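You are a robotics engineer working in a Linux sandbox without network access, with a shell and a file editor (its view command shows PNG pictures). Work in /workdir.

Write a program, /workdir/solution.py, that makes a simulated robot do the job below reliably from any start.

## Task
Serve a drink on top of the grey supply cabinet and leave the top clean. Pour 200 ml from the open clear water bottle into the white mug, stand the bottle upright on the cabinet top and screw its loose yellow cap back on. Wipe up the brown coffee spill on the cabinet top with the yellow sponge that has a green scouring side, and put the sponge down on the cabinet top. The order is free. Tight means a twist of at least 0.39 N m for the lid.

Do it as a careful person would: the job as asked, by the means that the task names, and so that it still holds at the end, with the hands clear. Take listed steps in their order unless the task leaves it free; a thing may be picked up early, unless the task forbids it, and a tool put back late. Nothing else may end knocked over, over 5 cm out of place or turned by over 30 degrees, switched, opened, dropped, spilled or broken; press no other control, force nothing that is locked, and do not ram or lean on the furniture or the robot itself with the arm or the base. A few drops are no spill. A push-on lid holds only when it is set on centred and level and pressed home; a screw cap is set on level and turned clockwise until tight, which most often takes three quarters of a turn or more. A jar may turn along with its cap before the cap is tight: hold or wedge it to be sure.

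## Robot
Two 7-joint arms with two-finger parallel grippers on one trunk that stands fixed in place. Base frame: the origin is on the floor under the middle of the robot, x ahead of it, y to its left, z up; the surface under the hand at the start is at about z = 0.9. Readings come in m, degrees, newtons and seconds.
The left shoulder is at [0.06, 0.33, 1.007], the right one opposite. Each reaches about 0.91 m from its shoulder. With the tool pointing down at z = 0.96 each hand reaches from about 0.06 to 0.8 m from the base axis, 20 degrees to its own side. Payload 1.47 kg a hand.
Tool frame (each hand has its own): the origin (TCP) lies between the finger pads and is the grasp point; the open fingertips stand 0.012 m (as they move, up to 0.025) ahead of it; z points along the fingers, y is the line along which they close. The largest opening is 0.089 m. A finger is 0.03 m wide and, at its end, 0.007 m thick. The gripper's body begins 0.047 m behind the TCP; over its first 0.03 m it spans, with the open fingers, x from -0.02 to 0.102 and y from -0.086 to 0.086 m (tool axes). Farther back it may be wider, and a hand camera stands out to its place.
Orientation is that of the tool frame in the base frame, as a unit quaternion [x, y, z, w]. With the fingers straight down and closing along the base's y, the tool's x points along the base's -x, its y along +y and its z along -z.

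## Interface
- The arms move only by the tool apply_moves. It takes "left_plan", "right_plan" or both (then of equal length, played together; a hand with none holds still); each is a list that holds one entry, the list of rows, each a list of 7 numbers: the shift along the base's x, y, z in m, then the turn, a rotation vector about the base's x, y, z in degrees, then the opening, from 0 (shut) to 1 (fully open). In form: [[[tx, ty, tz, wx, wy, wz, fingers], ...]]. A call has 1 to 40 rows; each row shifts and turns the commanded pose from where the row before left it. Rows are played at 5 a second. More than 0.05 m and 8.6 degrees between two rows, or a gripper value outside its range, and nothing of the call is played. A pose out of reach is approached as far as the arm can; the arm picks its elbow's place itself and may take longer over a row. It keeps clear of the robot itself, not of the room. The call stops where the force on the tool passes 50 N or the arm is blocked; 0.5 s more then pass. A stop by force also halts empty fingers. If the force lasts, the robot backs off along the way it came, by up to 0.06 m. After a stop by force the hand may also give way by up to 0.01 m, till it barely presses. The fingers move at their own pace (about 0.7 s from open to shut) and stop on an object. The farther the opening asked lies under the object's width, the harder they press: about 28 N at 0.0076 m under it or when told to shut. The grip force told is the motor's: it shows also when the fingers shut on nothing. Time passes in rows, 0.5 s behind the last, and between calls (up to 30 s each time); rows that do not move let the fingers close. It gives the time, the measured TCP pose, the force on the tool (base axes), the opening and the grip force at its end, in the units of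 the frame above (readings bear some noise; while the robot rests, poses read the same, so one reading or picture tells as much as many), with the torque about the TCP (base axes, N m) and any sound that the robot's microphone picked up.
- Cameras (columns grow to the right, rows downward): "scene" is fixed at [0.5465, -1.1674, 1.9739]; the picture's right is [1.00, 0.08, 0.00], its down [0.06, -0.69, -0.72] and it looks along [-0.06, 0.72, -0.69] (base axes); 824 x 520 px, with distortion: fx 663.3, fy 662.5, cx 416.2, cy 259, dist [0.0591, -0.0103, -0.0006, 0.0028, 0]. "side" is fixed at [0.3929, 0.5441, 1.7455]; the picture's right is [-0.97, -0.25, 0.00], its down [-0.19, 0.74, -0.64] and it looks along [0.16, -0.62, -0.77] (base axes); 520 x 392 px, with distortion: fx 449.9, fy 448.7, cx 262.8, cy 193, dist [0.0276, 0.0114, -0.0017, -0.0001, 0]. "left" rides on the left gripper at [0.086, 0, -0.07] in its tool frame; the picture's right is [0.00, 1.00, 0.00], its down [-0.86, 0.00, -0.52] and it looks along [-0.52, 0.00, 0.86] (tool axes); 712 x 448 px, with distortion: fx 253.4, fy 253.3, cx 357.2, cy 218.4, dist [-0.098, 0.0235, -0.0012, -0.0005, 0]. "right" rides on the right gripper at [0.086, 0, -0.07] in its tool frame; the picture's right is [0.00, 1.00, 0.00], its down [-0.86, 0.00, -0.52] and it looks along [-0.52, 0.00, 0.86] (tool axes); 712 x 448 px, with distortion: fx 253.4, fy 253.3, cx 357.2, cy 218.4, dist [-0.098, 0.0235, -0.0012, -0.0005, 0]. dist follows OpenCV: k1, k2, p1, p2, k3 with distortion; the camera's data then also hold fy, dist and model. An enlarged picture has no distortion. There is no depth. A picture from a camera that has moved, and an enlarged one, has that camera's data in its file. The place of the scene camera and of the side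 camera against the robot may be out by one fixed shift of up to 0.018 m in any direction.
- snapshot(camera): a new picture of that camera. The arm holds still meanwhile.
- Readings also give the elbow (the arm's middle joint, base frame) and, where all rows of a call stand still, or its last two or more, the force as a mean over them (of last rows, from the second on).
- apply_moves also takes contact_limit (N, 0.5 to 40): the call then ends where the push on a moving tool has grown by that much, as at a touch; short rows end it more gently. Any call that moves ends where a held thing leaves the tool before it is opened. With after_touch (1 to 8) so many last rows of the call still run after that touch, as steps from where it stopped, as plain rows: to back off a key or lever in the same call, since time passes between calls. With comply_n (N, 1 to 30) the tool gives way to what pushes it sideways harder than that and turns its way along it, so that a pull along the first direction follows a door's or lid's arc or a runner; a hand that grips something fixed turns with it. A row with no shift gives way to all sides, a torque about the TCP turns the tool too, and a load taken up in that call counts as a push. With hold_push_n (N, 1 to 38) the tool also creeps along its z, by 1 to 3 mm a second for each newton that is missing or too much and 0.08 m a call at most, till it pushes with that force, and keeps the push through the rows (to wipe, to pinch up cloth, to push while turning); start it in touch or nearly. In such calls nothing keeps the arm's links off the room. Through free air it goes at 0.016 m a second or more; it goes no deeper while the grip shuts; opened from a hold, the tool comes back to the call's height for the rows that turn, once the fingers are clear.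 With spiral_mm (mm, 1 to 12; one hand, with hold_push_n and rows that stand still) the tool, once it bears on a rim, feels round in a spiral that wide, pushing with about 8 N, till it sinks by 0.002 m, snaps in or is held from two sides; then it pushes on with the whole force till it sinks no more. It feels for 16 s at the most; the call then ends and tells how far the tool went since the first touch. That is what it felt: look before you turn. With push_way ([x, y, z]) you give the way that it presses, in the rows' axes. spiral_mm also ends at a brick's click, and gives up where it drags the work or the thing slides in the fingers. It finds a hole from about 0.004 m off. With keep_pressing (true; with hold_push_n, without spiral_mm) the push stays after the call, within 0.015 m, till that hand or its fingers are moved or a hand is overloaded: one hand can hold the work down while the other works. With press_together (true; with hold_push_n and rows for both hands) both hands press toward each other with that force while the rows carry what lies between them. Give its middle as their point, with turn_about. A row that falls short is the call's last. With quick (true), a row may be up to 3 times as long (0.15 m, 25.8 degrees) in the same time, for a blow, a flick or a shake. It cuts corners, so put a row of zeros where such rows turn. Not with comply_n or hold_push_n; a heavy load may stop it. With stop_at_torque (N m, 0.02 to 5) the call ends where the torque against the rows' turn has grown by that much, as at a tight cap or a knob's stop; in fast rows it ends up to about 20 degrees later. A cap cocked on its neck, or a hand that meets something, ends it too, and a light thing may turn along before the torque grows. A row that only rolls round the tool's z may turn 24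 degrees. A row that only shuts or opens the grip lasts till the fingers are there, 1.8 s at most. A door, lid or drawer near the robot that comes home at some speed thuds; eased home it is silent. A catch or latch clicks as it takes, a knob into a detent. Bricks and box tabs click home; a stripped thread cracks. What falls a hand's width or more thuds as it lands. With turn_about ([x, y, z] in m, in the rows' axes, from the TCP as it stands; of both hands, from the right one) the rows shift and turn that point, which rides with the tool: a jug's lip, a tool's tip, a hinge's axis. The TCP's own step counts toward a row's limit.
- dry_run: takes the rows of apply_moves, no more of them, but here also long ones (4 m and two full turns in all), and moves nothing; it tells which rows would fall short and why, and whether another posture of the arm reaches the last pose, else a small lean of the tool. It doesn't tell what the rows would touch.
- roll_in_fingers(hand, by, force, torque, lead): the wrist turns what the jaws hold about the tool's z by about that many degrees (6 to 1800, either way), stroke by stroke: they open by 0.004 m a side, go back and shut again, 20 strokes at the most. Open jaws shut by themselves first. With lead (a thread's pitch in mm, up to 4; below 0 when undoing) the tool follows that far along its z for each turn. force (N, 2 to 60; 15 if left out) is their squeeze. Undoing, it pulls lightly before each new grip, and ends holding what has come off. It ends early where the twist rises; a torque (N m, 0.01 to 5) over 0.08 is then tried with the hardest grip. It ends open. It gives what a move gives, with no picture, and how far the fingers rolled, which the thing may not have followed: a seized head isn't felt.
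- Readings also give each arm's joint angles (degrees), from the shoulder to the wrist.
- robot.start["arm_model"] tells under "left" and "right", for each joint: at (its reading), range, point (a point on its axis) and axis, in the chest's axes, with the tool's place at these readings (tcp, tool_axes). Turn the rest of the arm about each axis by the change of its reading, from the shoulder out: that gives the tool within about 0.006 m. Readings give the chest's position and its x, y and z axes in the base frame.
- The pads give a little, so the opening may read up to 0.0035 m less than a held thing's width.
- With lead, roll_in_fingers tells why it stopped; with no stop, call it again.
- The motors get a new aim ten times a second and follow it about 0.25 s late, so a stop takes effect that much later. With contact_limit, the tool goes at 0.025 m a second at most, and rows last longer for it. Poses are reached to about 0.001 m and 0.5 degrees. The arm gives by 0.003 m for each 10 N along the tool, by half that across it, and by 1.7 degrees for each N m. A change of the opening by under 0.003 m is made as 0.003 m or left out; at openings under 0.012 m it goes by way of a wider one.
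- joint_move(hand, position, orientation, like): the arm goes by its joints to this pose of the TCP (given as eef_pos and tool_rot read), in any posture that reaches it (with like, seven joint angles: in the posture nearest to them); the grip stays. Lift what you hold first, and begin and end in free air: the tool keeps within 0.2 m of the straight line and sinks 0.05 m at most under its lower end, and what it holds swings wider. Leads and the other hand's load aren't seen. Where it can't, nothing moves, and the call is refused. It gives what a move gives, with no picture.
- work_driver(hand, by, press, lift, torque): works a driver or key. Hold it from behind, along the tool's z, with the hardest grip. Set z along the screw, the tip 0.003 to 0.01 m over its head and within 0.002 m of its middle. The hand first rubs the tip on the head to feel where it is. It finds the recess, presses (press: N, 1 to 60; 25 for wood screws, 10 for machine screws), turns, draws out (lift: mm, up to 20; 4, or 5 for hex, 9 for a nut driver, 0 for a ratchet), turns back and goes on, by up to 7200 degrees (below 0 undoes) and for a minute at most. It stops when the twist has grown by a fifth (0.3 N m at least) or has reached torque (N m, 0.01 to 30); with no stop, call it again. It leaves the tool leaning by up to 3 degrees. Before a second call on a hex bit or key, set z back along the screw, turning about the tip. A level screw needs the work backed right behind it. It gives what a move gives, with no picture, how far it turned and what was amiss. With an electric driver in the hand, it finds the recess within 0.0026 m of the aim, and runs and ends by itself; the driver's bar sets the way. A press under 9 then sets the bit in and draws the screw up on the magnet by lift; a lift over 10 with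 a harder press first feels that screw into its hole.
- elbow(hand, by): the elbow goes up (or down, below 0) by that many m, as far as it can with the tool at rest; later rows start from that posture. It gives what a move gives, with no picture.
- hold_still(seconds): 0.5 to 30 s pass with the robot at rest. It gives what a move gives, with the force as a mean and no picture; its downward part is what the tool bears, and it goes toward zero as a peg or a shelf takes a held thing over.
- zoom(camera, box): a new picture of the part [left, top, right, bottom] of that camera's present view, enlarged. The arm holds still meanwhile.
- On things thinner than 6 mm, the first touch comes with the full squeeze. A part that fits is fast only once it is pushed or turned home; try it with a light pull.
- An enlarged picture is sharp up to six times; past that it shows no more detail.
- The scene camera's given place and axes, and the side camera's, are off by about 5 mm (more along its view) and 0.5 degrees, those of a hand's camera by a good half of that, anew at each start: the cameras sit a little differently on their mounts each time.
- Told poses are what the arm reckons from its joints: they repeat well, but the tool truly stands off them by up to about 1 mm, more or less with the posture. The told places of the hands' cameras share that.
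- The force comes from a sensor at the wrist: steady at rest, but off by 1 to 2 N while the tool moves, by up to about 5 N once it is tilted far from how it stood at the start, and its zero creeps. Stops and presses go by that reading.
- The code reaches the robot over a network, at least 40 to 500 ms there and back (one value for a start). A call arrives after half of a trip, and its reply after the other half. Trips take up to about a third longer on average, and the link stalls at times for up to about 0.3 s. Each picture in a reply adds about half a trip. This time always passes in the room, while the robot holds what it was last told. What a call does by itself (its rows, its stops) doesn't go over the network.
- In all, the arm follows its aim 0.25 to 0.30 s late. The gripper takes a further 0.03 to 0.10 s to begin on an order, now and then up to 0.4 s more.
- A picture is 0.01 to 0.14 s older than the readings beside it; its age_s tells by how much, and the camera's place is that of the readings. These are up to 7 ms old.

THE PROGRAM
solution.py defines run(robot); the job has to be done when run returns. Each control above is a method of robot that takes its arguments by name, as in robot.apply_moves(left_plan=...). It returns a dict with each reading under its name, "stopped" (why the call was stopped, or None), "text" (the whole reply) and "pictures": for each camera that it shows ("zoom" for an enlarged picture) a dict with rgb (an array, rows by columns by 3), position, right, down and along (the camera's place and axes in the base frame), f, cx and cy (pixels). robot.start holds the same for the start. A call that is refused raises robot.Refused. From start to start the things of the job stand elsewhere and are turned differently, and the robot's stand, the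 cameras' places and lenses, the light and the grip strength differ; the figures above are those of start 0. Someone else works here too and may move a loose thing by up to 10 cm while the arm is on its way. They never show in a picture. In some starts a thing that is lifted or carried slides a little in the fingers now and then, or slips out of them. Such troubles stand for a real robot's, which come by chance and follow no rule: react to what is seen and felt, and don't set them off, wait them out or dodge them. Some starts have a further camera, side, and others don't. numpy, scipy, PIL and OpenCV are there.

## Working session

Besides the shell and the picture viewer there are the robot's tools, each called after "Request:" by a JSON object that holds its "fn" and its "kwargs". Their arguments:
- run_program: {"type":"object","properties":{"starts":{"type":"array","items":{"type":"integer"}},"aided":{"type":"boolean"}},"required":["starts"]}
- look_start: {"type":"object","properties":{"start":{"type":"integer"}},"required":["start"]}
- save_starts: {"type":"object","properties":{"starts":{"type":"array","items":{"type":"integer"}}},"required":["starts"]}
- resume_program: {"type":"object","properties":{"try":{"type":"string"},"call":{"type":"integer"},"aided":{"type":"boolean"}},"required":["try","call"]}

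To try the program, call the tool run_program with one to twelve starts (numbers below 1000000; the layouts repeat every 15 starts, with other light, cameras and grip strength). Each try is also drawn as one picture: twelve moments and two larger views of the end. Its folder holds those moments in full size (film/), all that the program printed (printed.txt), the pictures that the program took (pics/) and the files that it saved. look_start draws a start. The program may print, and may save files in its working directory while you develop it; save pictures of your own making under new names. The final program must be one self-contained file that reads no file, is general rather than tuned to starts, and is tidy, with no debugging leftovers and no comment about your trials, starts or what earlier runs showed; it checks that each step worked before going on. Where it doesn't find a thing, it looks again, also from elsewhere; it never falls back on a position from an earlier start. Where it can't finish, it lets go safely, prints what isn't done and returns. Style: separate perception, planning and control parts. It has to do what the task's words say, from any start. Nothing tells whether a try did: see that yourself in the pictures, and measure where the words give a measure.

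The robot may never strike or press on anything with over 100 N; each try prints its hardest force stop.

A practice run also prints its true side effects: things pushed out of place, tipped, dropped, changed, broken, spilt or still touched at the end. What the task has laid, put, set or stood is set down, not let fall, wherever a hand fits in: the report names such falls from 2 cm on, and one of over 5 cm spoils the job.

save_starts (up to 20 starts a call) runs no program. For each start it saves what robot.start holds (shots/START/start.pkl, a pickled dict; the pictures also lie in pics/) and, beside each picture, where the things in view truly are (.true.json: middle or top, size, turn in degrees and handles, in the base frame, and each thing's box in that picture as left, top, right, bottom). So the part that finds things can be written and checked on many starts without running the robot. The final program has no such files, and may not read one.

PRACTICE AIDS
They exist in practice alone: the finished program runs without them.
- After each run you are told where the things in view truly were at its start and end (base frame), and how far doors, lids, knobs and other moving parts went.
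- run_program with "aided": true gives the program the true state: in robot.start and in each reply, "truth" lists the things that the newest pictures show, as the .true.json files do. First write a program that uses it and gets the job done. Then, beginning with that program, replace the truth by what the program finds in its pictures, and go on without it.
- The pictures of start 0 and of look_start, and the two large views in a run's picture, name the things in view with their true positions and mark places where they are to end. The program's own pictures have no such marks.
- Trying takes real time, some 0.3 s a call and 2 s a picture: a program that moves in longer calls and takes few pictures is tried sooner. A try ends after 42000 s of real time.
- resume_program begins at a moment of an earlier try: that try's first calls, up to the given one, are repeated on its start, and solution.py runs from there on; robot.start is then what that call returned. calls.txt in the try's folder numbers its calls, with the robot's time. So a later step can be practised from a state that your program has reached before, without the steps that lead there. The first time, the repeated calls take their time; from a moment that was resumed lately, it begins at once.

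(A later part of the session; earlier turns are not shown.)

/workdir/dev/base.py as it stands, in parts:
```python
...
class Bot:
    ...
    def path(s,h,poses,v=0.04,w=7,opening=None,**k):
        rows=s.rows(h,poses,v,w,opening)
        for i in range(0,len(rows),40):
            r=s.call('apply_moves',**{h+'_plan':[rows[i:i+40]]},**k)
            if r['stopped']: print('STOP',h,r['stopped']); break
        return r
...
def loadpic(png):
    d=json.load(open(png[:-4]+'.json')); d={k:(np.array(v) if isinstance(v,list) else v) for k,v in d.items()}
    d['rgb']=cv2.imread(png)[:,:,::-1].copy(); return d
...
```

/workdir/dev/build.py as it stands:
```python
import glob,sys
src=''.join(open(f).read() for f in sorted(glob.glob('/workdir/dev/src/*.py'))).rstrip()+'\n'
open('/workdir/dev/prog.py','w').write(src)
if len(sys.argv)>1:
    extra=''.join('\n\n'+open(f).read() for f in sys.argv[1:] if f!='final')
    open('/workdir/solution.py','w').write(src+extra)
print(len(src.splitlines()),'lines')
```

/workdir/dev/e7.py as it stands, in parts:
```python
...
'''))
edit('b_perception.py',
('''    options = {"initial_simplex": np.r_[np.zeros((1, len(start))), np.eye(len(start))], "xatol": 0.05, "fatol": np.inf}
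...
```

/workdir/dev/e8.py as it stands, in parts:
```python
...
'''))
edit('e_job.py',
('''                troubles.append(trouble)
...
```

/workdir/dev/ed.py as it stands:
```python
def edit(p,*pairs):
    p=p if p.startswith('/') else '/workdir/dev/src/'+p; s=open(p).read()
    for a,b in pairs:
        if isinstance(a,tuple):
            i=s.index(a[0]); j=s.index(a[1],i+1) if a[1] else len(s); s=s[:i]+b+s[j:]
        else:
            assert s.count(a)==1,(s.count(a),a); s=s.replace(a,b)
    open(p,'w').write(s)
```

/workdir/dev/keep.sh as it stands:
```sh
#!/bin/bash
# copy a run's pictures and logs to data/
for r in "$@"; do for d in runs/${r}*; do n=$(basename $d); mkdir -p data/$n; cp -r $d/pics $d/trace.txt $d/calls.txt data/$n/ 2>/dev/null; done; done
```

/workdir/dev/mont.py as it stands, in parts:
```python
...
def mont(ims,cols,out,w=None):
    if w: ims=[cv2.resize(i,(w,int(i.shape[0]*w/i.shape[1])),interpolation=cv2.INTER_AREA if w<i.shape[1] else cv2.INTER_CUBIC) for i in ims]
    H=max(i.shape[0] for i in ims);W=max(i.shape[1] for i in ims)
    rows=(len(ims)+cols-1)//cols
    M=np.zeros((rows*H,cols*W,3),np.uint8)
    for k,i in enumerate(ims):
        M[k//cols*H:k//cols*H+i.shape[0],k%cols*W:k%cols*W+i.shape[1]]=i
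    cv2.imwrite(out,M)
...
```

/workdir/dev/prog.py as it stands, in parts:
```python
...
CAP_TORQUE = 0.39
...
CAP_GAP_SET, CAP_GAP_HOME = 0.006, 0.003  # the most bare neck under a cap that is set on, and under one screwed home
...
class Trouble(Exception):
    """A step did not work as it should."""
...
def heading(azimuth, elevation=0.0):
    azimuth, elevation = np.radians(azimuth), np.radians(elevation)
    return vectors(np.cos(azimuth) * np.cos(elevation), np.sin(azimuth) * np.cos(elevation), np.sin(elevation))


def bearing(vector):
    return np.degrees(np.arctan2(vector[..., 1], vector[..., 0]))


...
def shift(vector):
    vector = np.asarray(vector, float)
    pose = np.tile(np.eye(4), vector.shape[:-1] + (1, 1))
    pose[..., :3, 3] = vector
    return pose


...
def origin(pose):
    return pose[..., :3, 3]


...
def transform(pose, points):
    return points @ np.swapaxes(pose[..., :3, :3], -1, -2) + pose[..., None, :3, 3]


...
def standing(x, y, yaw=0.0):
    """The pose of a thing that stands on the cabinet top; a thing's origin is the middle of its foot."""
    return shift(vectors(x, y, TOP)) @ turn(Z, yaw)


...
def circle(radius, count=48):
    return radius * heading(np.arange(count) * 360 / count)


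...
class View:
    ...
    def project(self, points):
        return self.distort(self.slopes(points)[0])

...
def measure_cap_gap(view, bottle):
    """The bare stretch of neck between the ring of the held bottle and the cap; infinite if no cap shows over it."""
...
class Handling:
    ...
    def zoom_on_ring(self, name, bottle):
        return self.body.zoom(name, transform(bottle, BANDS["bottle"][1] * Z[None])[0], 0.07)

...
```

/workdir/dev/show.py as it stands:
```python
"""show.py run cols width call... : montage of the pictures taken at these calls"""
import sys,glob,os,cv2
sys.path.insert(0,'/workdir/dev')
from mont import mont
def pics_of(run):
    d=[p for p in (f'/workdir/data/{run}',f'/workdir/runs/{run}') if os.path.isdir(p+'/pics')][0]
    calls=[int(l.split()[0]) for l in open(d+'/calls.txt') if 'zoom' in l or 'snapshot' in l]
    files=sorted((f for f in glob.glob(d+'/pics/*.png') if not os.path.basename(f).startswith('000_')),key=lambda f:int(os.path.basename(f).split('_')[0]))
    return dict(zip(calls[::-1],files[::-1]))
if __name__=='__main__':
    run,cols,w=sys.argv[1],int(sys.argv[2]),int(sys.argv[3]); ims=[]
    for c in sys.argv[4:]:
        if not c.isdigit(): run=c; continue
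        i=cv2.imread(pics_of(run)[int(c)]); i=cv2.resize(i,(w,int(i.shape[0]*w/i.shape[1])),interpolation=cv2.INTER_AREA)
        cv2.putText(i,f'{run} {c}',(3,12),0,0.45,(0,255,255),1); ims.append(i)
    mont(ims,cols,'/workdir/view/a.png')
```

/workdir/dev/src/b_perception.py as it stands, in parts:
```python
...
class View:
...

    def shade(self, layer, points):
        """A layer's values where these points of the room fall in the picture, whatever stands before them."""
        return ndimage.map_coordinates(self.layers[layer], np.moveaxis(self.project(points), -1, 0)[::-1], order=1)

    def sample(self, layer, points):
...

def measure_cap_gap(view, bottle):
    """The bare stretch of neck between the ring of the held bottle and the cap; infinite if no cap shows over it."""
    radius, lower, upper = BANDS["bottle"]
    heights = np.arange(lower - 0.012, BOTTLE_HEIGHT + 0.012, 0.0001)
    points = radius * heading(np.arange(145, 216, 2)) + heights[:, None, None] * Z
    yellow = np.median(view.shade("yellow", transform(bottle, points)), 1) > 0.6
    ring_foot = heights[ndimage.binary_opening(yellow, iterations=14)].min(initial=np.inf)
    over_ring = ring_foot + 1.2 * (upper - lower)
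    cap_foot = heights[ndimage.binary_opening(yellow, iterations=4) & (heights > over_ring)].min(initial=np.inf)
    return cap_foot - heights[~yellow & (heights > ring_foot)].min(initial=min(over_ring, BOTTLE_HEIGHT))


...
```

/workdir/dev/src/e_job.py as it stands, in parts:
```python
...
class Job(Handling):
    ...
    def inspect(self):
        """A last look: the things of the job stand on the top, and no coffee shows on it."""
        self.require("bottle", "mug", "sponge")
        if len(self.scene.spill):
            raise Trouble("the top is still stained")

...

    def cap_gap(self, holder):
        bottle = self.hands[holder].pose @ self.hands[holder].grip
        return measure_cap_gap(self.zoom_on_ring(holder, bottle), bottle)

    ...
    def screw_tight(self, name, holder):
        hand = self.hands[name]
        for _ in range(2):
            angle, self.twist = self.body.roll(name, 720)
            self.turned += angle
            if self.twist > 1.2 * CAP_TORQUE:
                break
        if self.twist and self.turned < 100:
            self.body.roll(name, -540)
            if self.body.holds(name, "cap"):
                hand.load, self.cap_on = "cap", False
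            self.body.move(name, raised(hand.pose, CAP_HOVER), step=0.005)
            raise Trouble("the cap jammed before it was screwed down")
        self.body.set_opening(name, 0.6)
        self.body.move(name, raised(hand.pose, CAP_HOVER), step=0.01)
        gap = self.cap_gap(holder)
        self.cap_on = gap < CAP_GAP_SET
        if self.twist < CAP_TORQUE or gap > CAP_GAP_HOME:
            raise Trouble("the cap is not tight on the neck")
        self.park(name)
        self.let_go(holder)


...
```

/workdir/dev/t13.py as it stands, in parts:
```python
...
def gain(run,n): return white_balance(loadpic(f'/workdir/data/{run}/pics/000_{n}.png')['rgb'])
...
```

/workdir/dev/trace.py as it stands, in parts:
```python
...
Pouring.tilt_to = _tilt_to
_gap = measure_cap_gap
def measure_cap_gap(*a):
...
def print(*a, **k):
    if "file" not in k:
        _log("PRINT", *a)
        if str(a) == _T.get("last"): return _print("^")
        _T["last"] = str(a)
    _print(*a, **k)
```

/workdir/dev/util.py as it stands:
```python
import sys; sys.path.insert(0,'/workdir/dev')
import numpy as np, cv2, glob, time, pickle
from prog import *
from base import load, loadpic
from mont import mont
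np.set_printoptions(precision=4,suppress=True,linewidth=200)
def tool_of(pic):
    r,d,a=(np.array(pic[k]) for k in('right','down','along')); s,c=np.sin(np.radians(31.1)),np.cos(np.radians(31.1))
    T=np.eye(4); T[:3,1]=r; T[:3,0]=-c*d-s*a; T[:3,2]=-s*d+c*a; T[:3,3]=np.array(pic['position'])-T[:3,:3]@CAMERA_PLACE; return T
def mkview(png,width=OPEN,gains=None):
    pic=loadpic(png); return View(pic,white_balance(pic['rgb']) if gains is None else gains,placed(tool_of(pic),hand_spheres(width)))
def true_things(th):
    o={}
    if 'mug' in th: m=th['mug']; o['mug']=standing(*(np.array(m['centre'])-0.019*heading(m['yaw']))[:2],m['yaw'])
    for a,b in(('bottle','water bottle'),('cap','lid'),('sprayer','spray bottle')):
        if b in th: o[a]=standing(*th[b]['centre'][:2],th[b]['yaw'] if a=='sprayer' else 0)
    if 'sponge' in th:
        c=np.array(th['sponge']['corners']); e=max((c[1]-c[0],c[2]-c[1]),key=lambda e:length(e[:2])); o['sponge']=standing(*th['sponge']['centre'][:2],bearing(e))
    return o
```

View /workdir/view/a.png

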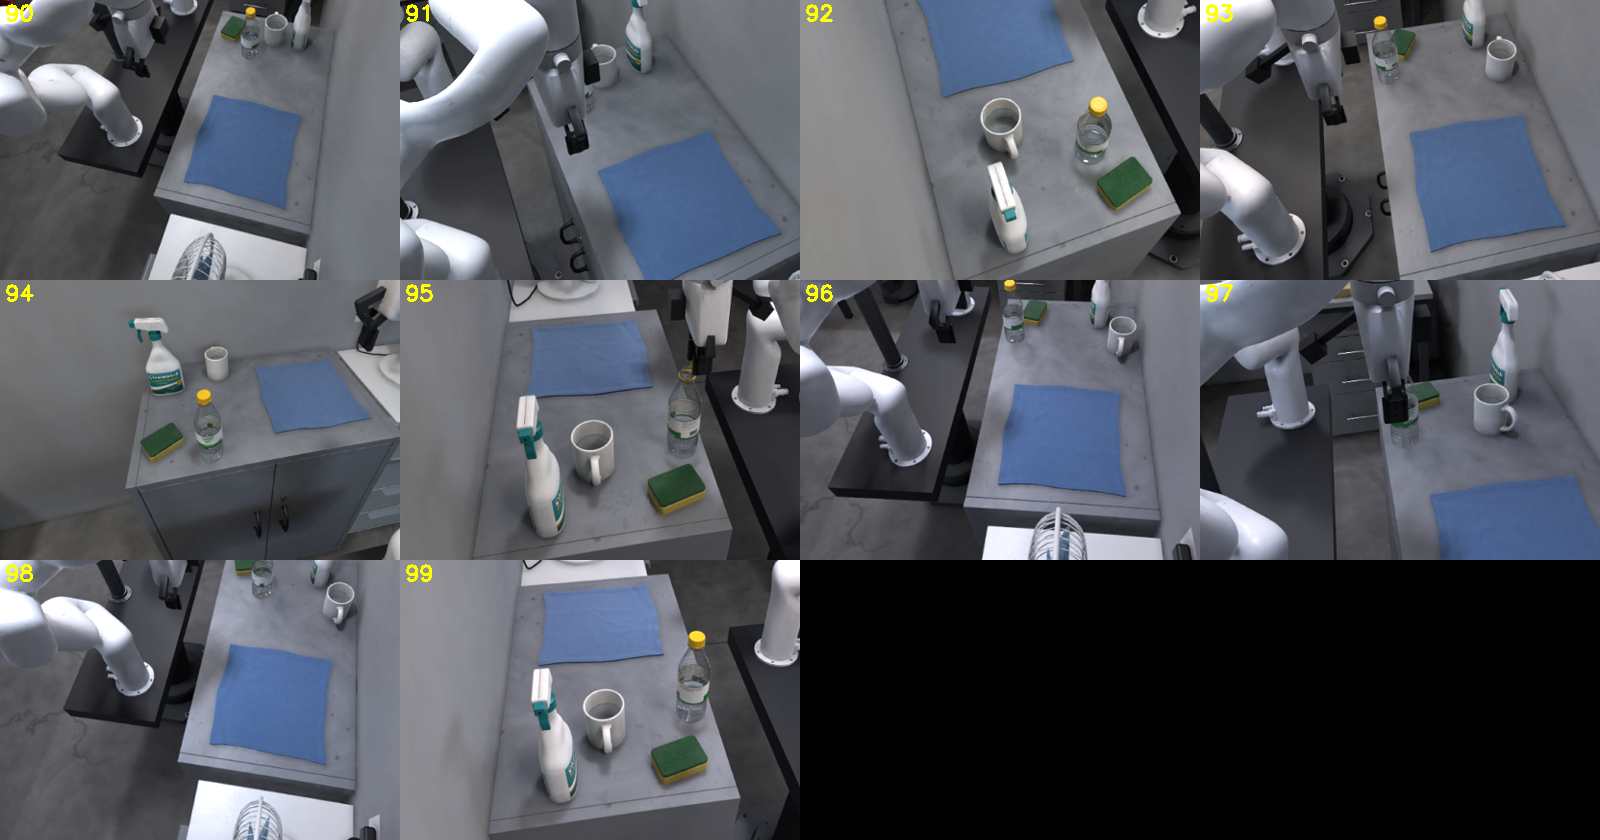

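Request:
{"fn": "run_program", "kwargs": {"starts": [100,101,102,103,104,108,109,110,112,113]}}

```text
start 100: the program ran to its end; ended at 312 s after 247 calls; force stops 0; side effects: none; picture: runs/038_start100/film.png
truly, at the start (base frame, m): water bottle middle [0.698, -0.164, 1.006], turned -178.0 degrees; mug middle [0.52, 0.087, 0.947], turned 92.0 degrees; supply cabinet top top [0.523, -0.23, 0.9], turned -90.0 degrees; sponge middle [0.4, 0.06, 0.916]; spray bottle trigger middle [0.62, 0.097, 1.125], turned to -0.0 degrees (shut 0.0, open 20.0); desk fan vanes middle [0.523, -0.83, 1.145], turned to 0.0 degrees (shut 0.0, open 180.0); spray bottle middle [0.62, 0.06, 1.035], turned -90.0 degrees
truly, at the end (base frame, m): water bottle middle [0.339, -0.044, 1.006], turned -80.0 degrees; mug middle [0.52, 0.087, 0.947], turned 92.0 degrees; supply cabinet top top [0.523, -0.23, 0.9], turned -90.0 degrees; sponge middle [0.393, 0.061, 0.916]; lid middle [0.339, -0.044, 1.11], turned 71.0 degrees; spray bottle trigger middle [0.62, 0.097, 1.125], turned to -0.0 degrees (shut 0.0, open 20.0); dust cloth middle [0.519, -0.399, 0.903], its own corners [[0.674, -0.558, 0.903], [0.677, -0.255, 0.903], [0.373, -0.247, 0.904], [0.371, -0.549, 0.904]], 100% lying open
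truly, parts that move: spray bottle trigger turns from 0 (shut) to 20 (open) degrees: -0 at the start, -0 to -0 on the way, -0 at the end; desk fan vanes turns from 0 (shut) to 180 (open) degrees: 0 at the start, 0 to 0 on the way, 0 at the end
Done: the top is clean, the mug holds 203 ml, and the cap came tight at 0.57 N m after 235 degrees.

start 101: the program ran to its end; ended at 402 s after 222 calls; force stops 0; side effects: none; picture: runs/038_start101/film.png
truly, at the start (base frame, m): water bottle middle [0.503, -0.09, 1.006], turned 70.0 degrees; mug middle [0.6, 0.035, 0.947], turned 161.0 degrees; supply cabinet top top [0.523, -0.13, 0.9], turned -90.0 degrees; sponge middle [0.4, 0.16, 0.916]; spray bottle trigger middle [0.62, 0.197, 1.125], turned to -0.0 degrees (shut 0.0, open 20.0); spray bottle middle [0.62, 0.16, 1.035], turned -90.0 degrees; lid middle [0.43, -0.07, 0.906], turned 90.0 degrees; dust cloth middle [0.519, -0.299, 0.903], its own corners [[0.674, -0.458, 0.903], [0.677, -0.155, 0.903], [0.373, -0.147, 0.904], [0.371, -0.449, 0.904]], 100% lying open
truly, at the end (base frame, m): water bottle middle [0.451, 0.082, 1.006], turned 73.0 degrees; mug middle [0.6, 0.035, 0.947], turned 161.0 degrees; supply cabinet top top [0.523, -0.13, 0.9], turned -90.0 degrees; sponge middle [0.38, 0.162, 0.916]; lid middle [0.451, 0.082, 1.11], turned 47.0 degrees; spray bottle trigger middle [0.62, 0.197, 1.125], turned to -0.0 degrees (shut 0.0, open 20.0); dust cloth middle [0.519, -0.299, 0.903], its own corners [[0.674, -0.458, 0.903], [0.677, -0.155, 0.903], [0.373, -0.147, 0.904], [0.371, -0.449, 0.904]], 100% lying open
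truly, parts that move: spray bottle trigger turns from 0 (shut) to 20 (open) degrees: -0 at the start, -0 to -0 on the way, -0 at the end
Done: the top is clean, the mug holds 199 ml, and the cap came tight at 0.57 N m after 273 degrees.

start 102: the program ran to its end; ended at 323 s after 224 calls; force stops 0; side effects: none; picture: runs/038_start102/film.png
truly, at the start (base frame, m): water bottle middle [0.345, -0.142, 1.006], turned -7.0 degrees; mug middle [0.53, 0.038, 0.947], turned 90.0 degrees; supply cabinet top top [0.523, -0.18, 0.9], turned -90.0 degrees; sponge middle [0.393, 0.111, 0.916]; spray bottle trigger middle [0.62, 0.147, 1.125], turned to -0.0 degrees (shut 0.0, open 20.0); lid middle [0.43, -0.12, 0.906], turned 90.0 degrees; spray bottle middle [0.62, 0.11, 1.035], turned -90.0 degrees
truly, at the end (base frame, m): water bottle middle [0.348, -0.019, 1.006], turned 9.0 degrees; mug middle [0.53, 0.038, 0.947], turned 90.0 degrees; supply cabinet top top [0.523, -0.18, 0.9], turned -90.0 degrees; sponge middle [0.363, 0.11, 0.916]; lid middle [0.348, -0.019, 1.11], turned 62.0 degrees; spray bottle trigger middle [0.62, 0.147, 1.125], turned to -0.0 degrees (shut 0.0, open 20.0); dust cloth middle [0.519, -0.349, 0.903], its own corners [[0.674, -0.508, 0.903], [0.677, -0.205, 0.903], [0.373, -0.197, 0.904], [0.371, -0.499, 0.904]], 100% lying open
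truly, parts that move: spray bottle trigger turns from 0 (shut) to 20 (open) degrees: -0 at the start, -0 to -0 on the way, -0 at the end
Done: the top is clean, the mug holds 208 ml, and the cap came tight at 0.57 N m after 220 degrees.

start 103: the program ran to its end; ended at 401 s after 265 calls; force stops 0; side effects: none; picture: runs/038_start103/film.png
truly, at the start (base frame, m): water bottle middle [0.556, -0.106, 1.006], turned -115.0 degrees; mug middle [0.53, 0.038, 0.947], turned 90.0 degrees; supply cabinet top top [0.523, -0.18, 0.9], turned -90.0 degrees; sponge middle [0.412, 0.122, 0.916]; spray bottle trigger middle [0.62, 0.147, 1.125], turned to -0.0 degrees (shut 0.0, open 20.0); lid middle [0.43, -0.12, 0.906], turned 90.0 degrees; spray bottle middle [0.62, 0.11, 1.035], turned -90.0 degrees; dust cloth middle [0.519, -0.349, 0.903], its own corners [[0.675, -0.507, 0.903], [0.677, -0.205, 0.903], [0.373, -0.197, 0.904], [0.371, -0.499, 0.904]], 100% lying open
truly, at the end (base frame, m): water bottle middle [0.35, -0.011, 1.006], turned -90.0 degrees; mug middle [0.53, 0.038, 0.947], turned 90.0 degrees; supply cabinet top top [0.523, -0.18, 0.9], turned -90.0 degrees; sponge middle [0.397, 0.107, 0.916]; lid middle [0.35, -0.011, 1.11], turned 62.0 degrees; spray bottle trigger middle [0.62, 0.147, 1.125], turned to -0.0 degrees (shut 0.0, open 20.0); dust cloth middle [0.519, -0.349, 0.903], its own corners [[0.675, -0.507, 0.903], [0.677, -0.205, 0.903], [0.373, -0.197, 0.904], [0.371, -0.499, 0.904]], 100% lying open
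truly, parts that move: spray bottle trigger turns from 0 (shut) to 20 (open) degrees: -0 at the start, -0 to -0 on the way, -0 at the end
Done: the top is clean, the mug holds 202 ml, and the cap came tight at 0.57 N m after 218 degrees.

start 104: the program ran to its end; ended at 507 s after 295 calls; force stops 0; side effects: none; picture: runs/038_start104/film.png
truly, at the start (base frame, m): water bottle middle [0.355, -0.086, 1.006], turned 91.0 degrees; mug middle [0.53, 0.038, 0.947], turned 90.0 degrees; supply cabinet top top [0.523, -0.18, 0.9], turned -90.0 degrees; sponge middle [0.4, 0.11, 0.916]; spray bottle trigger middle [0.62, 0.147, 1.125], turned to -0.0 degrees (shut 0.0, open 20.0); lid middle [0.43, -0.12, 0.906], turned 90.0 degrees; spray bottle middle [0.62, 0.11, 1.035], turned -90.0 degrees; dust cloth middle [0.519, -0.349, 0.903], its own corners [[0.674, -0.508, 0.903], [0.677, -0.205, 0.903], [0.373, -0.197, 0.904], [0.371, -0.499, 0.904]], 100% lying open
truly, at the end (base frame, m): water bottle middle [0.346, -0.013, 1.006], turned 75.0 degrees; mug middle [0.53, 0.038, 0.947], turned 90.0 degrees; supply cabinet top top [0.523, -0.18, 0.9], turned -90.0 degrees; sponge middle [0.38, 0.113, 0.916]; lid middle [0.346, -0.013, 1.11], turned 60.0 degrees; spray bottle trigger middle [0.62, 0.147, 1.125], turned to -0.0 degrees (shut 0.0, open 20.0); dust cloth middle [0.519, -0.349, 0.903], its own corners [[0.674, -0.508, 0.903], [0.677, -0.205, 0.903], [0.373, -0.197, 0.904], [0.371, -0.499, 0.904]], 100% lying open
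truly, parts that move: spray bottle trigger turns from 0 (shut) to 20 (open) degrees: -0 at the start, -0 to -0 on the way, -0 at the end
Done: the top is clean, the mug holds 201 ml, and the cap came tight at 0.57 N m after 220 degrees.

start 108: the program ran to its end; ended at 413 s after 303 calls; force stops 0; side effects: none; picture: runs/038_start108/film.png
truly, at the start (base frame, m): water bottle middle [0.559, -0.098, 1.006], turned -87.0 degrees; mug middle [0.711, -0.028, 0.947], turned 79.0 degrees; supply cabinet top top [0.573, -0.18, 0.9], turned -90.0 degrees; sponge middle [0.449, 0.095, 0.916]; lid middle [0.48, -0.12, 0.906], turned 90.0 degrees; spray bottle trigger middle [0.67, 0.147, 1.125], turned to -0.0 degrees (shut 0.0, open 20.0)
truly, at the end (base frame, m): water bottle middle [0.402, -0.005, 1.006], turned -70.0 degrees; mug middle [0.711, -0.028, 0.947], turned 79.0 degrees; supply cabinet top top [0.573, -0.18, 0.9], turned -90.0 degrees; sponge middle [0.435, 0.108, 0.916]; lid middle [0.402, -0.005, 1.11], turned 51.0 degrees; spray bottle trigger middle [0.67, 0.147, 1.125], turned to -0.0 degrees (shut 0.0, open 20.0)
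truly, parts that move: spray bottle trigger turns from 0 (shut) to 20 (open) degrees: -0 at the start, -0 to -0 on the way, -0 at the end
Trouble in pouring 200 ml: the bottle is not where it was.
Done: the top is clean, the mug holds 202 ml, and the cap came tight at 0.57 N m after 226 degrees.

start 109: the program ran to its end; ended at 563 s after 480 calls; force stops 0; side effects: none; picture: runs/038_start109/film.png
truly, at the start (base frame, m): water bottle middle [0.556, -0.09, 1.006], turned -102.0 degrees; mug middle [0.737, -0.064, 0.947], turned 7.0 degrees; supply cabinet top top [0.573, -0.18, 0.9], turned -90.0 degrees; sponge middle [0.449, 0.124, 0.916]; lid middle [0.48, -0.12, 0.906], turned 90.0 degrees; spray bottle trigger middle [0.67, 0.147, 1.125], turned to -0.0 degrees (shut 0.0, open 20.0); dust cloth middle [0.569, -0.349, 0.903], its own corners [[0.725, -0.507, 0.903], [0.727, -0.205, 0.903], [0.423, -0.197, 0.904], [0.421, -0.499, 0.904]], 100% lying open; spray bottle middle [0.67, 0.11, 1.035], turned -90.0 degrees
truly, at the end (base frame, m): water bottle middle [0.396, -0.011, 1.006], turned -90.0 degrees; mug middle [0.737, -0.064, 0.947], turned 7.0 degrees; supply cabinet top top [0.573, -0.18, 0.9], turned -90.0 degrees; sponge middle [0.429, 0.112, 0.916]; lid middle [0.396, -0.011, 1.11], turned 63.0 degrees; spray bottle trigger middle [0.67, 0.147, 1.125], turned to -0.0 degrees (shut 0.0, open 20.0)
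truly, parts that move: spray bottle trigger turns from 0 (shut) to 20 (open) degrees: -0 at the start, -0 to -0 on the way, -0 at the end
Trouble in screwing the cap on: the cap is not tight on the neck.
Trouble in screwing the cap on: could not find the cap.
Trouble in screwing the cap on: could not find the cap.
Trouble in screwing the cap on: could not find the cap.
Trouble in screwing the cap on: could not find the cap.
Trouble in screwing the cap on: could not find the cap.
Trouble in screwing the cap on: could not find the cap.
Trouble in screwing the cap on: could not find the cap.
Not done: screwing the cap on.

start 110: the program ran to its end; ended at 357 s after 240 calls; force stops 0; side effects: none; picture: runs/038_start110/film.png
truly, at the start (base frame, m): water bottle middle [0.555, -0.19, 1.006], turned 52.0 degrees; mug middle [0.53, -0.012, 0.947], turned 90.0 degrees; supply cabinet top top [0.523, -0.23, 0.9], turned -90.0 degrees; sponge middle [0.381, 0.065, 0.916]; lid middle [0.43, -0.17, 0.906], turned 90.0 degrees; spray bottle trigger middle [0.62, 0.097, 1.125], turned to -0.0 degrees (shut 0.0, open 20.0); dust cloth middle [0.519, -0.399, 0.903], its own corners [[0.675, -0.557, 0.903], [0.677, -0.255, 0.903], [0.373, -0.247, 0.904], [0.371, -0.549, 0.904]], 100% lying open; spray bottle middle [0.62, 0.06, 1.035], turned -90.0 degrees
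truly, at the end (base frame, m): water bottle middle [0.351, -0.051, 1.006], turned 48.0 degrees; mug middle [0.53, -0.012, 0.947], turned 90.0 degrees; supply cabinet top top [0.523, -0.23, 0.9], turned -90.0 degrees; sponge middle [0.384, 0.062, 0.916]; lid middle [0.351, -0.051, 1.11], turned 63.0 degrees; spray bottle trigger middle [0.62, 0.097, 1.125], turned to -0.0 degrees (shut 0.0, open 20.0); dust cloth middle [0.519, -0.399, 0.903], its own corners [[0.675, -0.557, 0.903], [0.677, -0.255, 0.903], [0.373, -0.247, 0.904], [0.371, -0.549, 0.904]], 100% lying open
truly, parts that move: spray bottle trigger turns from 0 (shut) to 20 (open) degrees: -0 at the start, -0 to -0 on the way, -0 at the end
Done: the top is clean, the mug holds 205 ml, and the cap came tight at 0.57 N m after 218 degrees.

start 112: the program ran to its end; ended at 325 s after 252 calls; force stops 0; side effects: none; picture: runs/038_start112/film.png
truly, at the start (base frame, m): water bottle middle [0.677, -0.079, 1.006], turned -11.0 degrees; mug middle [0.56, -0.03, 0.947], turned -57.0 degrees; supply cabinet top top [0.523, -0.18, 0.9], turned -90.0 degrees; sponge middle [0.406, 0.1, 0.916]; spray bottle trigger middle [0.62, 0.147, 1.125], turned to -0.0 degrees (shut 0.0, open 20.0); lid middle [0.43, -0.12, 0.906], turned 90.0 degrees; spray bottle middle [0.62, 0.11, 1.035], turned -90.0 degrees; dust cloth middle [0.519, -0.349, 0.903], its own corners [[0.675, -0.507, 0.903], [0.677, -0.205, 0.903], [0.373, -0.197, 0.904], [0.371, -0.499, 0.904]], 100% lying open
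truly, at the end (base frame, m): water bottle middle [0.349, 0.004, 1.006], turned 8.0 degrees; mug middle [0.56, -0.03, 0.947], turned -57.0 degrees; supply cabinet top top [0.523, -0.18, 0.9], turned -90.0 degrees; sponge middle [0.383, 0.104, 0.916]; lid middle [0.349, 0.004, 1.11], turned 65.0 degrees; spray bottle trigger middle [0.62, 0.147, 1.125], turned to -0.0 degrees (shut 0.0, open 20.0); dust cloth middle [0.519, -0.349, 0.903], its own corners [[0.675, -0.507, 0.903], [0.677, -0.205, 0.903], [0.373, -0.197, 0.904], [0.371, -0.499, 0.904]], 100% lying open
truly, parts that move: spray bottle trigger turns from 0 (shut) to 20 (open) degrees: -0 at the start, -0 to -0 on the way, -0 at the end
Done: the top is clean, the mug holds 201 ml, and the cap came tight at 0.57 N m after 219 degrees.

start 113: the program ran to its end; ended at 441 s after 254 calls; force stops 0; side effects: none; picture: runs/038_start113/film.png
truly, at the start (base frame, m): water bottle middle [0.333, -0.136, 1.006], turned -175.0 degrees; mug middle [0.68, -0.098, 0.947], turned -85.0 degrees; supply cabinet top top [0.523, -0.23, 0.9], turned -90.0 degrees; sponge middle [0.394, 0.064, 0.916]; spray bottle trigger middle [0.62, 0.097, 1.125], turned to -0.0 degrees (shut 0.0, open 20.0); lid middle [0.43, -0.17, 0.906], turned 90.0 degrees; spray bottle middle [0.62, 0.06, 1.035], turned -90.0 degrees; dust cloth middle [0.519, -0.399, 0.903], its own corners [[0.675, -0.557, 0.903], [0.677, -0.255, 0.903], [0.373, -0.247, 0.904], [0.371, -0.549, 0.904]], 100% lying open
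truly, at the end (base frame, m): water bottle middle [0.346, -0.048, 1.006], turned -170.0 degrees; mug middle [0.68, -0.098, 0.947], turned -85.0 degrees; supply cabinet top top [0.523, -0.23, 0.9], turned -90.0 degrees; sponge middle [0.4, 0.06, 0.916]; lid middle [0.346, -0.048, 1.11], turned 68.0 degrees; spray bottle trigger middle [0.62, 0.097, 1.125], turned to -0.0 degrees (shut 0.0, open 20.0); dust cloth middle [0.519, -0.399, 0.903], its own corners [[0.675, -0.557, 0.903], [0.677, -0.255, 0.903], [0.373, -0.247, 0.904], [0.371, -0.549, 0.904]], 100% lying open
truly, parts that move: spray bottle trigger turns from 0 (shut) to 20 (open) degrees: -0 at the start, -0 to -0 on the way, -0 at the end
Done: the top is clean, the mug holds 200 ml, and the cap came tight at 0.57 N m after 220 degrees.
```

```bash
cd /workdir; dev/keep.sh 038; grep -n -A5 roll_in runs/038_start109/calls.txt; cat dev/t27.py; cd dev; cat > t31.py <<'EOF'
from t13 import *
run='038_start109'; P=pics_of(run); g=gain(run,'right'); L=[l.split() for l in open(f'/workdir/data/{run}/calls.txt')]
k=[int(l[0]) for l in L if l[-1]=='roll_in_fingers'][0]; c=min(x for x in P if x>k)
p=P[c]; v=mkview(p,gains=g); T=tool_of(loadpic(p)); b=standing(*origin(T)[:2],bearing(T[:3,0]+T[:3,2])); print(c,g,measure_cap_gap(v,b))
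i=cv2.imread(p); y=cv2.cvtColor((v.layers['yellow']*250).astype('uint8'),cv2.COLOR_GRAY2BGR)
for q in v.project(transform(b,(.0154*heading(np.array([145,180,215]))+np.arange(.185,.225,.002)[:,None,None]*Z).reshape(-1,3))): cv2.circle(y,tuple(int(a) for a in q),2,(0,0,255),-1)
mont([i,y],2,'/workdir/view/a.png')
EOF
python t31.py
```

```text
262:262 359.3 s roll_in_fingers
263-263 360.5 s apply_moves
264-264 362.2 s apply_moves
265-265 362.3 s zoom
266-266 363.8 s apply_moves
267-267 365.7 s apply_moves
from t13 import *
import os
def gap(p,g):
    T=tool_of(loadpic(p)); return round(1e3*measure_cap_gap(mkview(p,gains=g),standing(*origin(T)[:2],bearing(T[:3,0]+T[:3,2]))),1)
for d in sorted(sum((glob.glob(f'/workdir/data/{p}*') for p in sys.argv[1:]),[])):
    run=os.path.basename(d); P=pics_of(run); g=gain(run,'right'); t=open(d+'/trace.txt').read()
    print(run[9:]+':',*[gap(P[int(c)],g) for c,o in re.findall(r'\[(\d+) \S+ PRINT gap (\S+)',t)[:4] if int(c) in P and 'zoom' in P[int(c)]],end=' | ')
print('033',[float(gap(p,gain('032_start64','right'))) for p in sorted(glob.glob('/workdir/data/033_start64/pics/*zoom.png'))])
265 [1.048  1.     0.9598] 0.0017999999999998018
```

View /workdir/view/a.png

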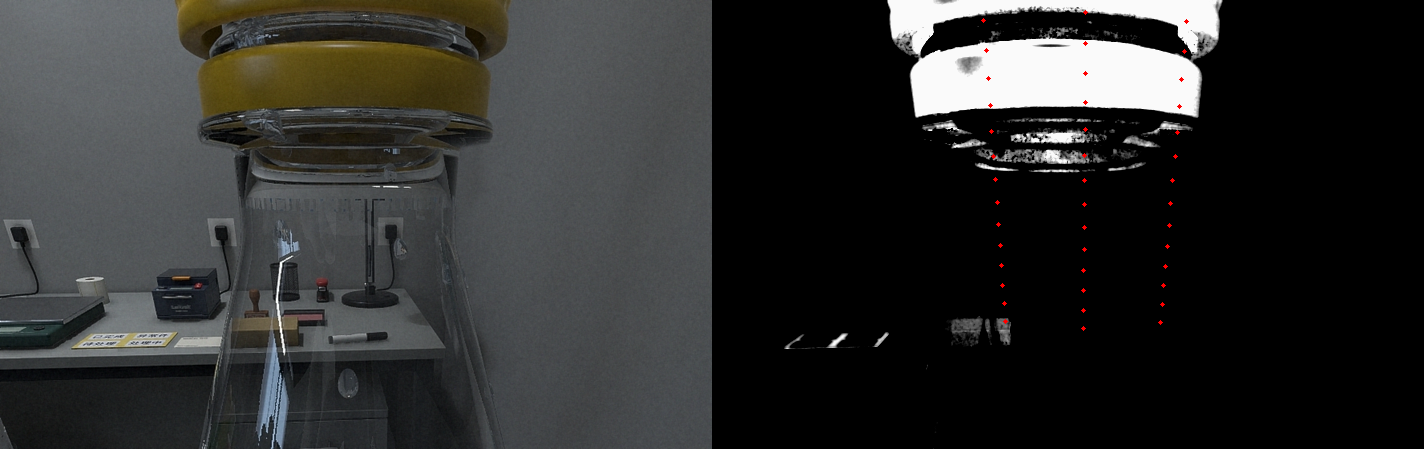

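```bash
cd /workdir/dev; cat > t32.py <<'EOF'
from t13 import *
import os,inspect
for d in sorted(sum((glob.glob(f'/workdir/data/{p}*') for p in sys.argv[1:]),[])):
    run=os.path.basename(d); P=pics_of(run); g=gain(run,'right'); L=[l.split() for l in open(d+'/calls.txt')]
    K=[int(l[0]) for l in L if l[-1]=='roll_in_fingers']
    if not K: continue
    p=P[min(x for x in P if x>K[0])]; v=mkview(p,gains=g); T=tool_of(loadpic(p)); b=standing(*origin(T)[:2],bearing(T[:3,0]+T[:3,2]))
    x=[1.0]*(len(inspect.signature(measure_cap_gap).parameters)-2)
    G=[1e3*measure_cap_gap(v,b@shift([a,c,0]),*x) for a in(-.003,0,.003) for c in(-.002,0,.002)]; print(run[9:],'%.1f..%.1f'%(min(G),max(G)),end=' | ')
print()
EOF
python t32.py 035 038; python - <<'EOF'
from ed import edit
edit('b_perception.py',
('''    def shade(self, layer, points):
        """A layer's values where these points of the room fall in the picture, whatever stands before them."""
        return ndimage.map_coordinates(self.layers[layer], np.moveaxis(self.project(points), -1, 0)[::-1], order=1)
''','''    def shade(self, layer, points, past_edge=0.0):
        """A layer's values where these points of the room fall in the picture, whatever stands before them."""
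        cells = np.moveaxis(self.project(points), -1, 0)[::-1]
        return ndimage.map_coordinates(self.layers[layer], cells, order=1, cval=past_edge)
'''),
('''def measure_cap_gap(view, bottle):
    """The bare stretch of neck between the ring of the held bottle and the cap; infinite if no cap shows over it."""
''','''def measure_cap_gap(view, bottle, felt):
    """The bare stretch of neck between the ring of the held bottle and the cap; infinite if no cap shows over it.

    The ring is near the picture's edge. A cap that has been felt on the neck may begin just past that edge.
    """
'''),
('view.shade("yellow", transform(bottle, points)), 1)','view.shade("yellow", transform(bottle, points), past_edge=float(felt)), 1)'))
edit('e_job.py',
('def cap_gap(self, holder):','def cap_gap(self, holder, felt=False):'),
('zoom_on_ring(holder, bottle), bottle)','zoom_on_ring(holder, bottle), bottle, felt)'),
('''        gap = self.cap_gap(holder)
        self.cap_on = gap < CAP_GAP_SET
        if self.twist < CAP_TORQUE or gap > CAP_GAP_HOME:
            raise Trouble("the cap is not tight on the neck")
''','''        tight = self.twist >= CAP_TORQUE
        gap = self.cap_gap(holder, felt=tight)
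        self.cap_on = tight or gap < CAP_GAP_SET
        if not tight or gap > CAP_GAP_HOME:
            raise Trouble("the cap is not down on the neck" if tight else "the cap did not come tight")
'''))
edit('/workdir/dev/trace.py',("_gap = measure_cap_gap","_gap = measure_cap_gap"))
EOF
python build.py; python lint.py; python t32.py 030 031 032 034 035 038
```

```text
90 1.8..2.0 | 91 1.8..2.0 | 92 1.8..2.1 | 93 1.9..2.5 | 94 1.9..2.0 | 96 1.9..2.4 | 97 1.8..2.1 | 98 1.8..2.1 | 99 1.8..1.9 | 100 1.8..2.3 | 101 1.8..2.1 | 102 1.8..2.1 | 103 1.8..2.0 | 104 2.0..2.2 | 108 1.7..2.3 | 109 1.7..inf | 110 1.8..2.2 | 112 2.0..2.4 | 113 1.8..2.1 | 
1869 lines
1869 lines; over 120: 0 over 130: []
21 1.8..2.0 | 22 1.9..2.4 | 24 1.8..2.1 | 25 1.5..2.6 | 26 1.8..2.1 | 28 1.9..2.0 | 32 1.8..2.3 | 33 1.8..1.9 | 34 1.8..2.3 | 45 1.9..2.2 | 25 1.8..2.4 | 50 1.9..2.2 | 52 1.7..2.3 | 53 1.8..2.3 | 57 1.9..2.4 | 59 1.8..2.1 | 61 1.8..2.1 | 62 1.8..2.3 | 60 1.9..2.7 | 63 2.1..2.6 | 64 8.4..9.5 | 66 1.8..2.1 | 69 1.8..2.2 | 70 1.8..2.1 | 71 1.8..2.2 | 73 1.7..2.2 | 75 1.7..2.1 | 77 1.8..2.3 | 64 1.8..2.3 | 80 2.0..2.5 | 81 1.8..2.1 | 82 1.7..2.0 | 83 1.9..2.4 | 84 1.8..2.6 | 86 1.6..2.0 | 87 1.8..1.9 | 88 1.8..2.3 | 89 1.8..2.0 | 90 1.8..2.0 | 91 1.8..2.0 | 92 1.8..2.1 | 93 1.9..2.5 | 94 1.9..2.0 | 96 1.9..2.4 | 97 1.8..2.1 | 98 1.8..2.1 | 99 1.8..1.9 | 100 1.8..2.3 | 101 1.8..2.1 | 102 1.8..2.1 | 103 1.8..2.0 | 104 2.0..2.2 | 108 1.7..2.3 | 109 1.7..1.9 | 110 1.8..2.2 | 112 2.0..2.4 | 113 1.8..2.1 | 
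```

```bash
cd /workdir/dev; python build.py final; cp prog.py ../keep/v13_prog.py; cmp prog.py ../solution.py && echo same; wc -l ../solution.py; python lint.py 2>&1 | tail -5; diff ../keep/v12_prog.py ../solution.py
```

```text
1869 lines
same
1869 ../solution.py
1869 lines; over 120: 0 over 130: []
488c488
<     def shade(self, layer, points):
---
>     def shade(self, layer, points, past_edge=0.0):
490c490,491
<         return ndimage.map_coordinates(self.layers[layer], np.moveaxis(self.project(points), -1, 0)[::-1], order=1)
---
>         cells = np.moveaxis(self.project(points), -1, 0)[::-1]
>         return ndimage.map_coordinates(self.layers[layer], cells, order=1, cval=past_edge)
789,790c790,794
< def measure_cap_gap(view, bottle):
<     """The bare stretch of neck between the ring of the held bottle and the cap; infinite if no cap shows over it."""
---
> def measure_cap_gap(view, bottle, felt):
>     """The bare stretch of neck between the ring of the held bottle and the cap; infinite if no cap shows over it.
> 
>     The ring is near the picture's edge. A cap that has been felt on the neck may begin just past that edge.
>     """
794c798
<     yellow = np.median(view.shade("yellow", transform(bottle, points)), 1) > 0.6
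---
>     yellow = np.median(view.shade("yellow", transform(bottle, points), past_edge=float(felt)), 1) > 0.6
1808c1812
<     def cap_gap(self, holder):
---
>     def cap_gap(self, holder, felt=False):
1810c1814
<         return measure_cap_gap(self.zoom_on_ring(holder, bottle), bottle)
---
>         return measure_cap_gap(self.zoom_on_ring(holder, bottle), bottle, felt)
1849,1852c1853,1857
<         gap = self.cap_gap(holder)
<         self.cap_on = gap < CAP_GAP_SET
<         if self.twist < CAP_TORQUE or gap > CAP_GAP_HOME:
<             raise Trouble("the cap is not tight on the neck")
---
>         tight = self.twist >= CAP_TORQUE
>         gap = self.cap_gap(holder, felt=tight)
>         self.cap_on = tight or gap < CAP_GAP_SET
>         if not tight or gap > CAP_GAP_HOME:
>             raise Trouble("the cap is not down on the neck" if tight else "the cap did not come tight")
```

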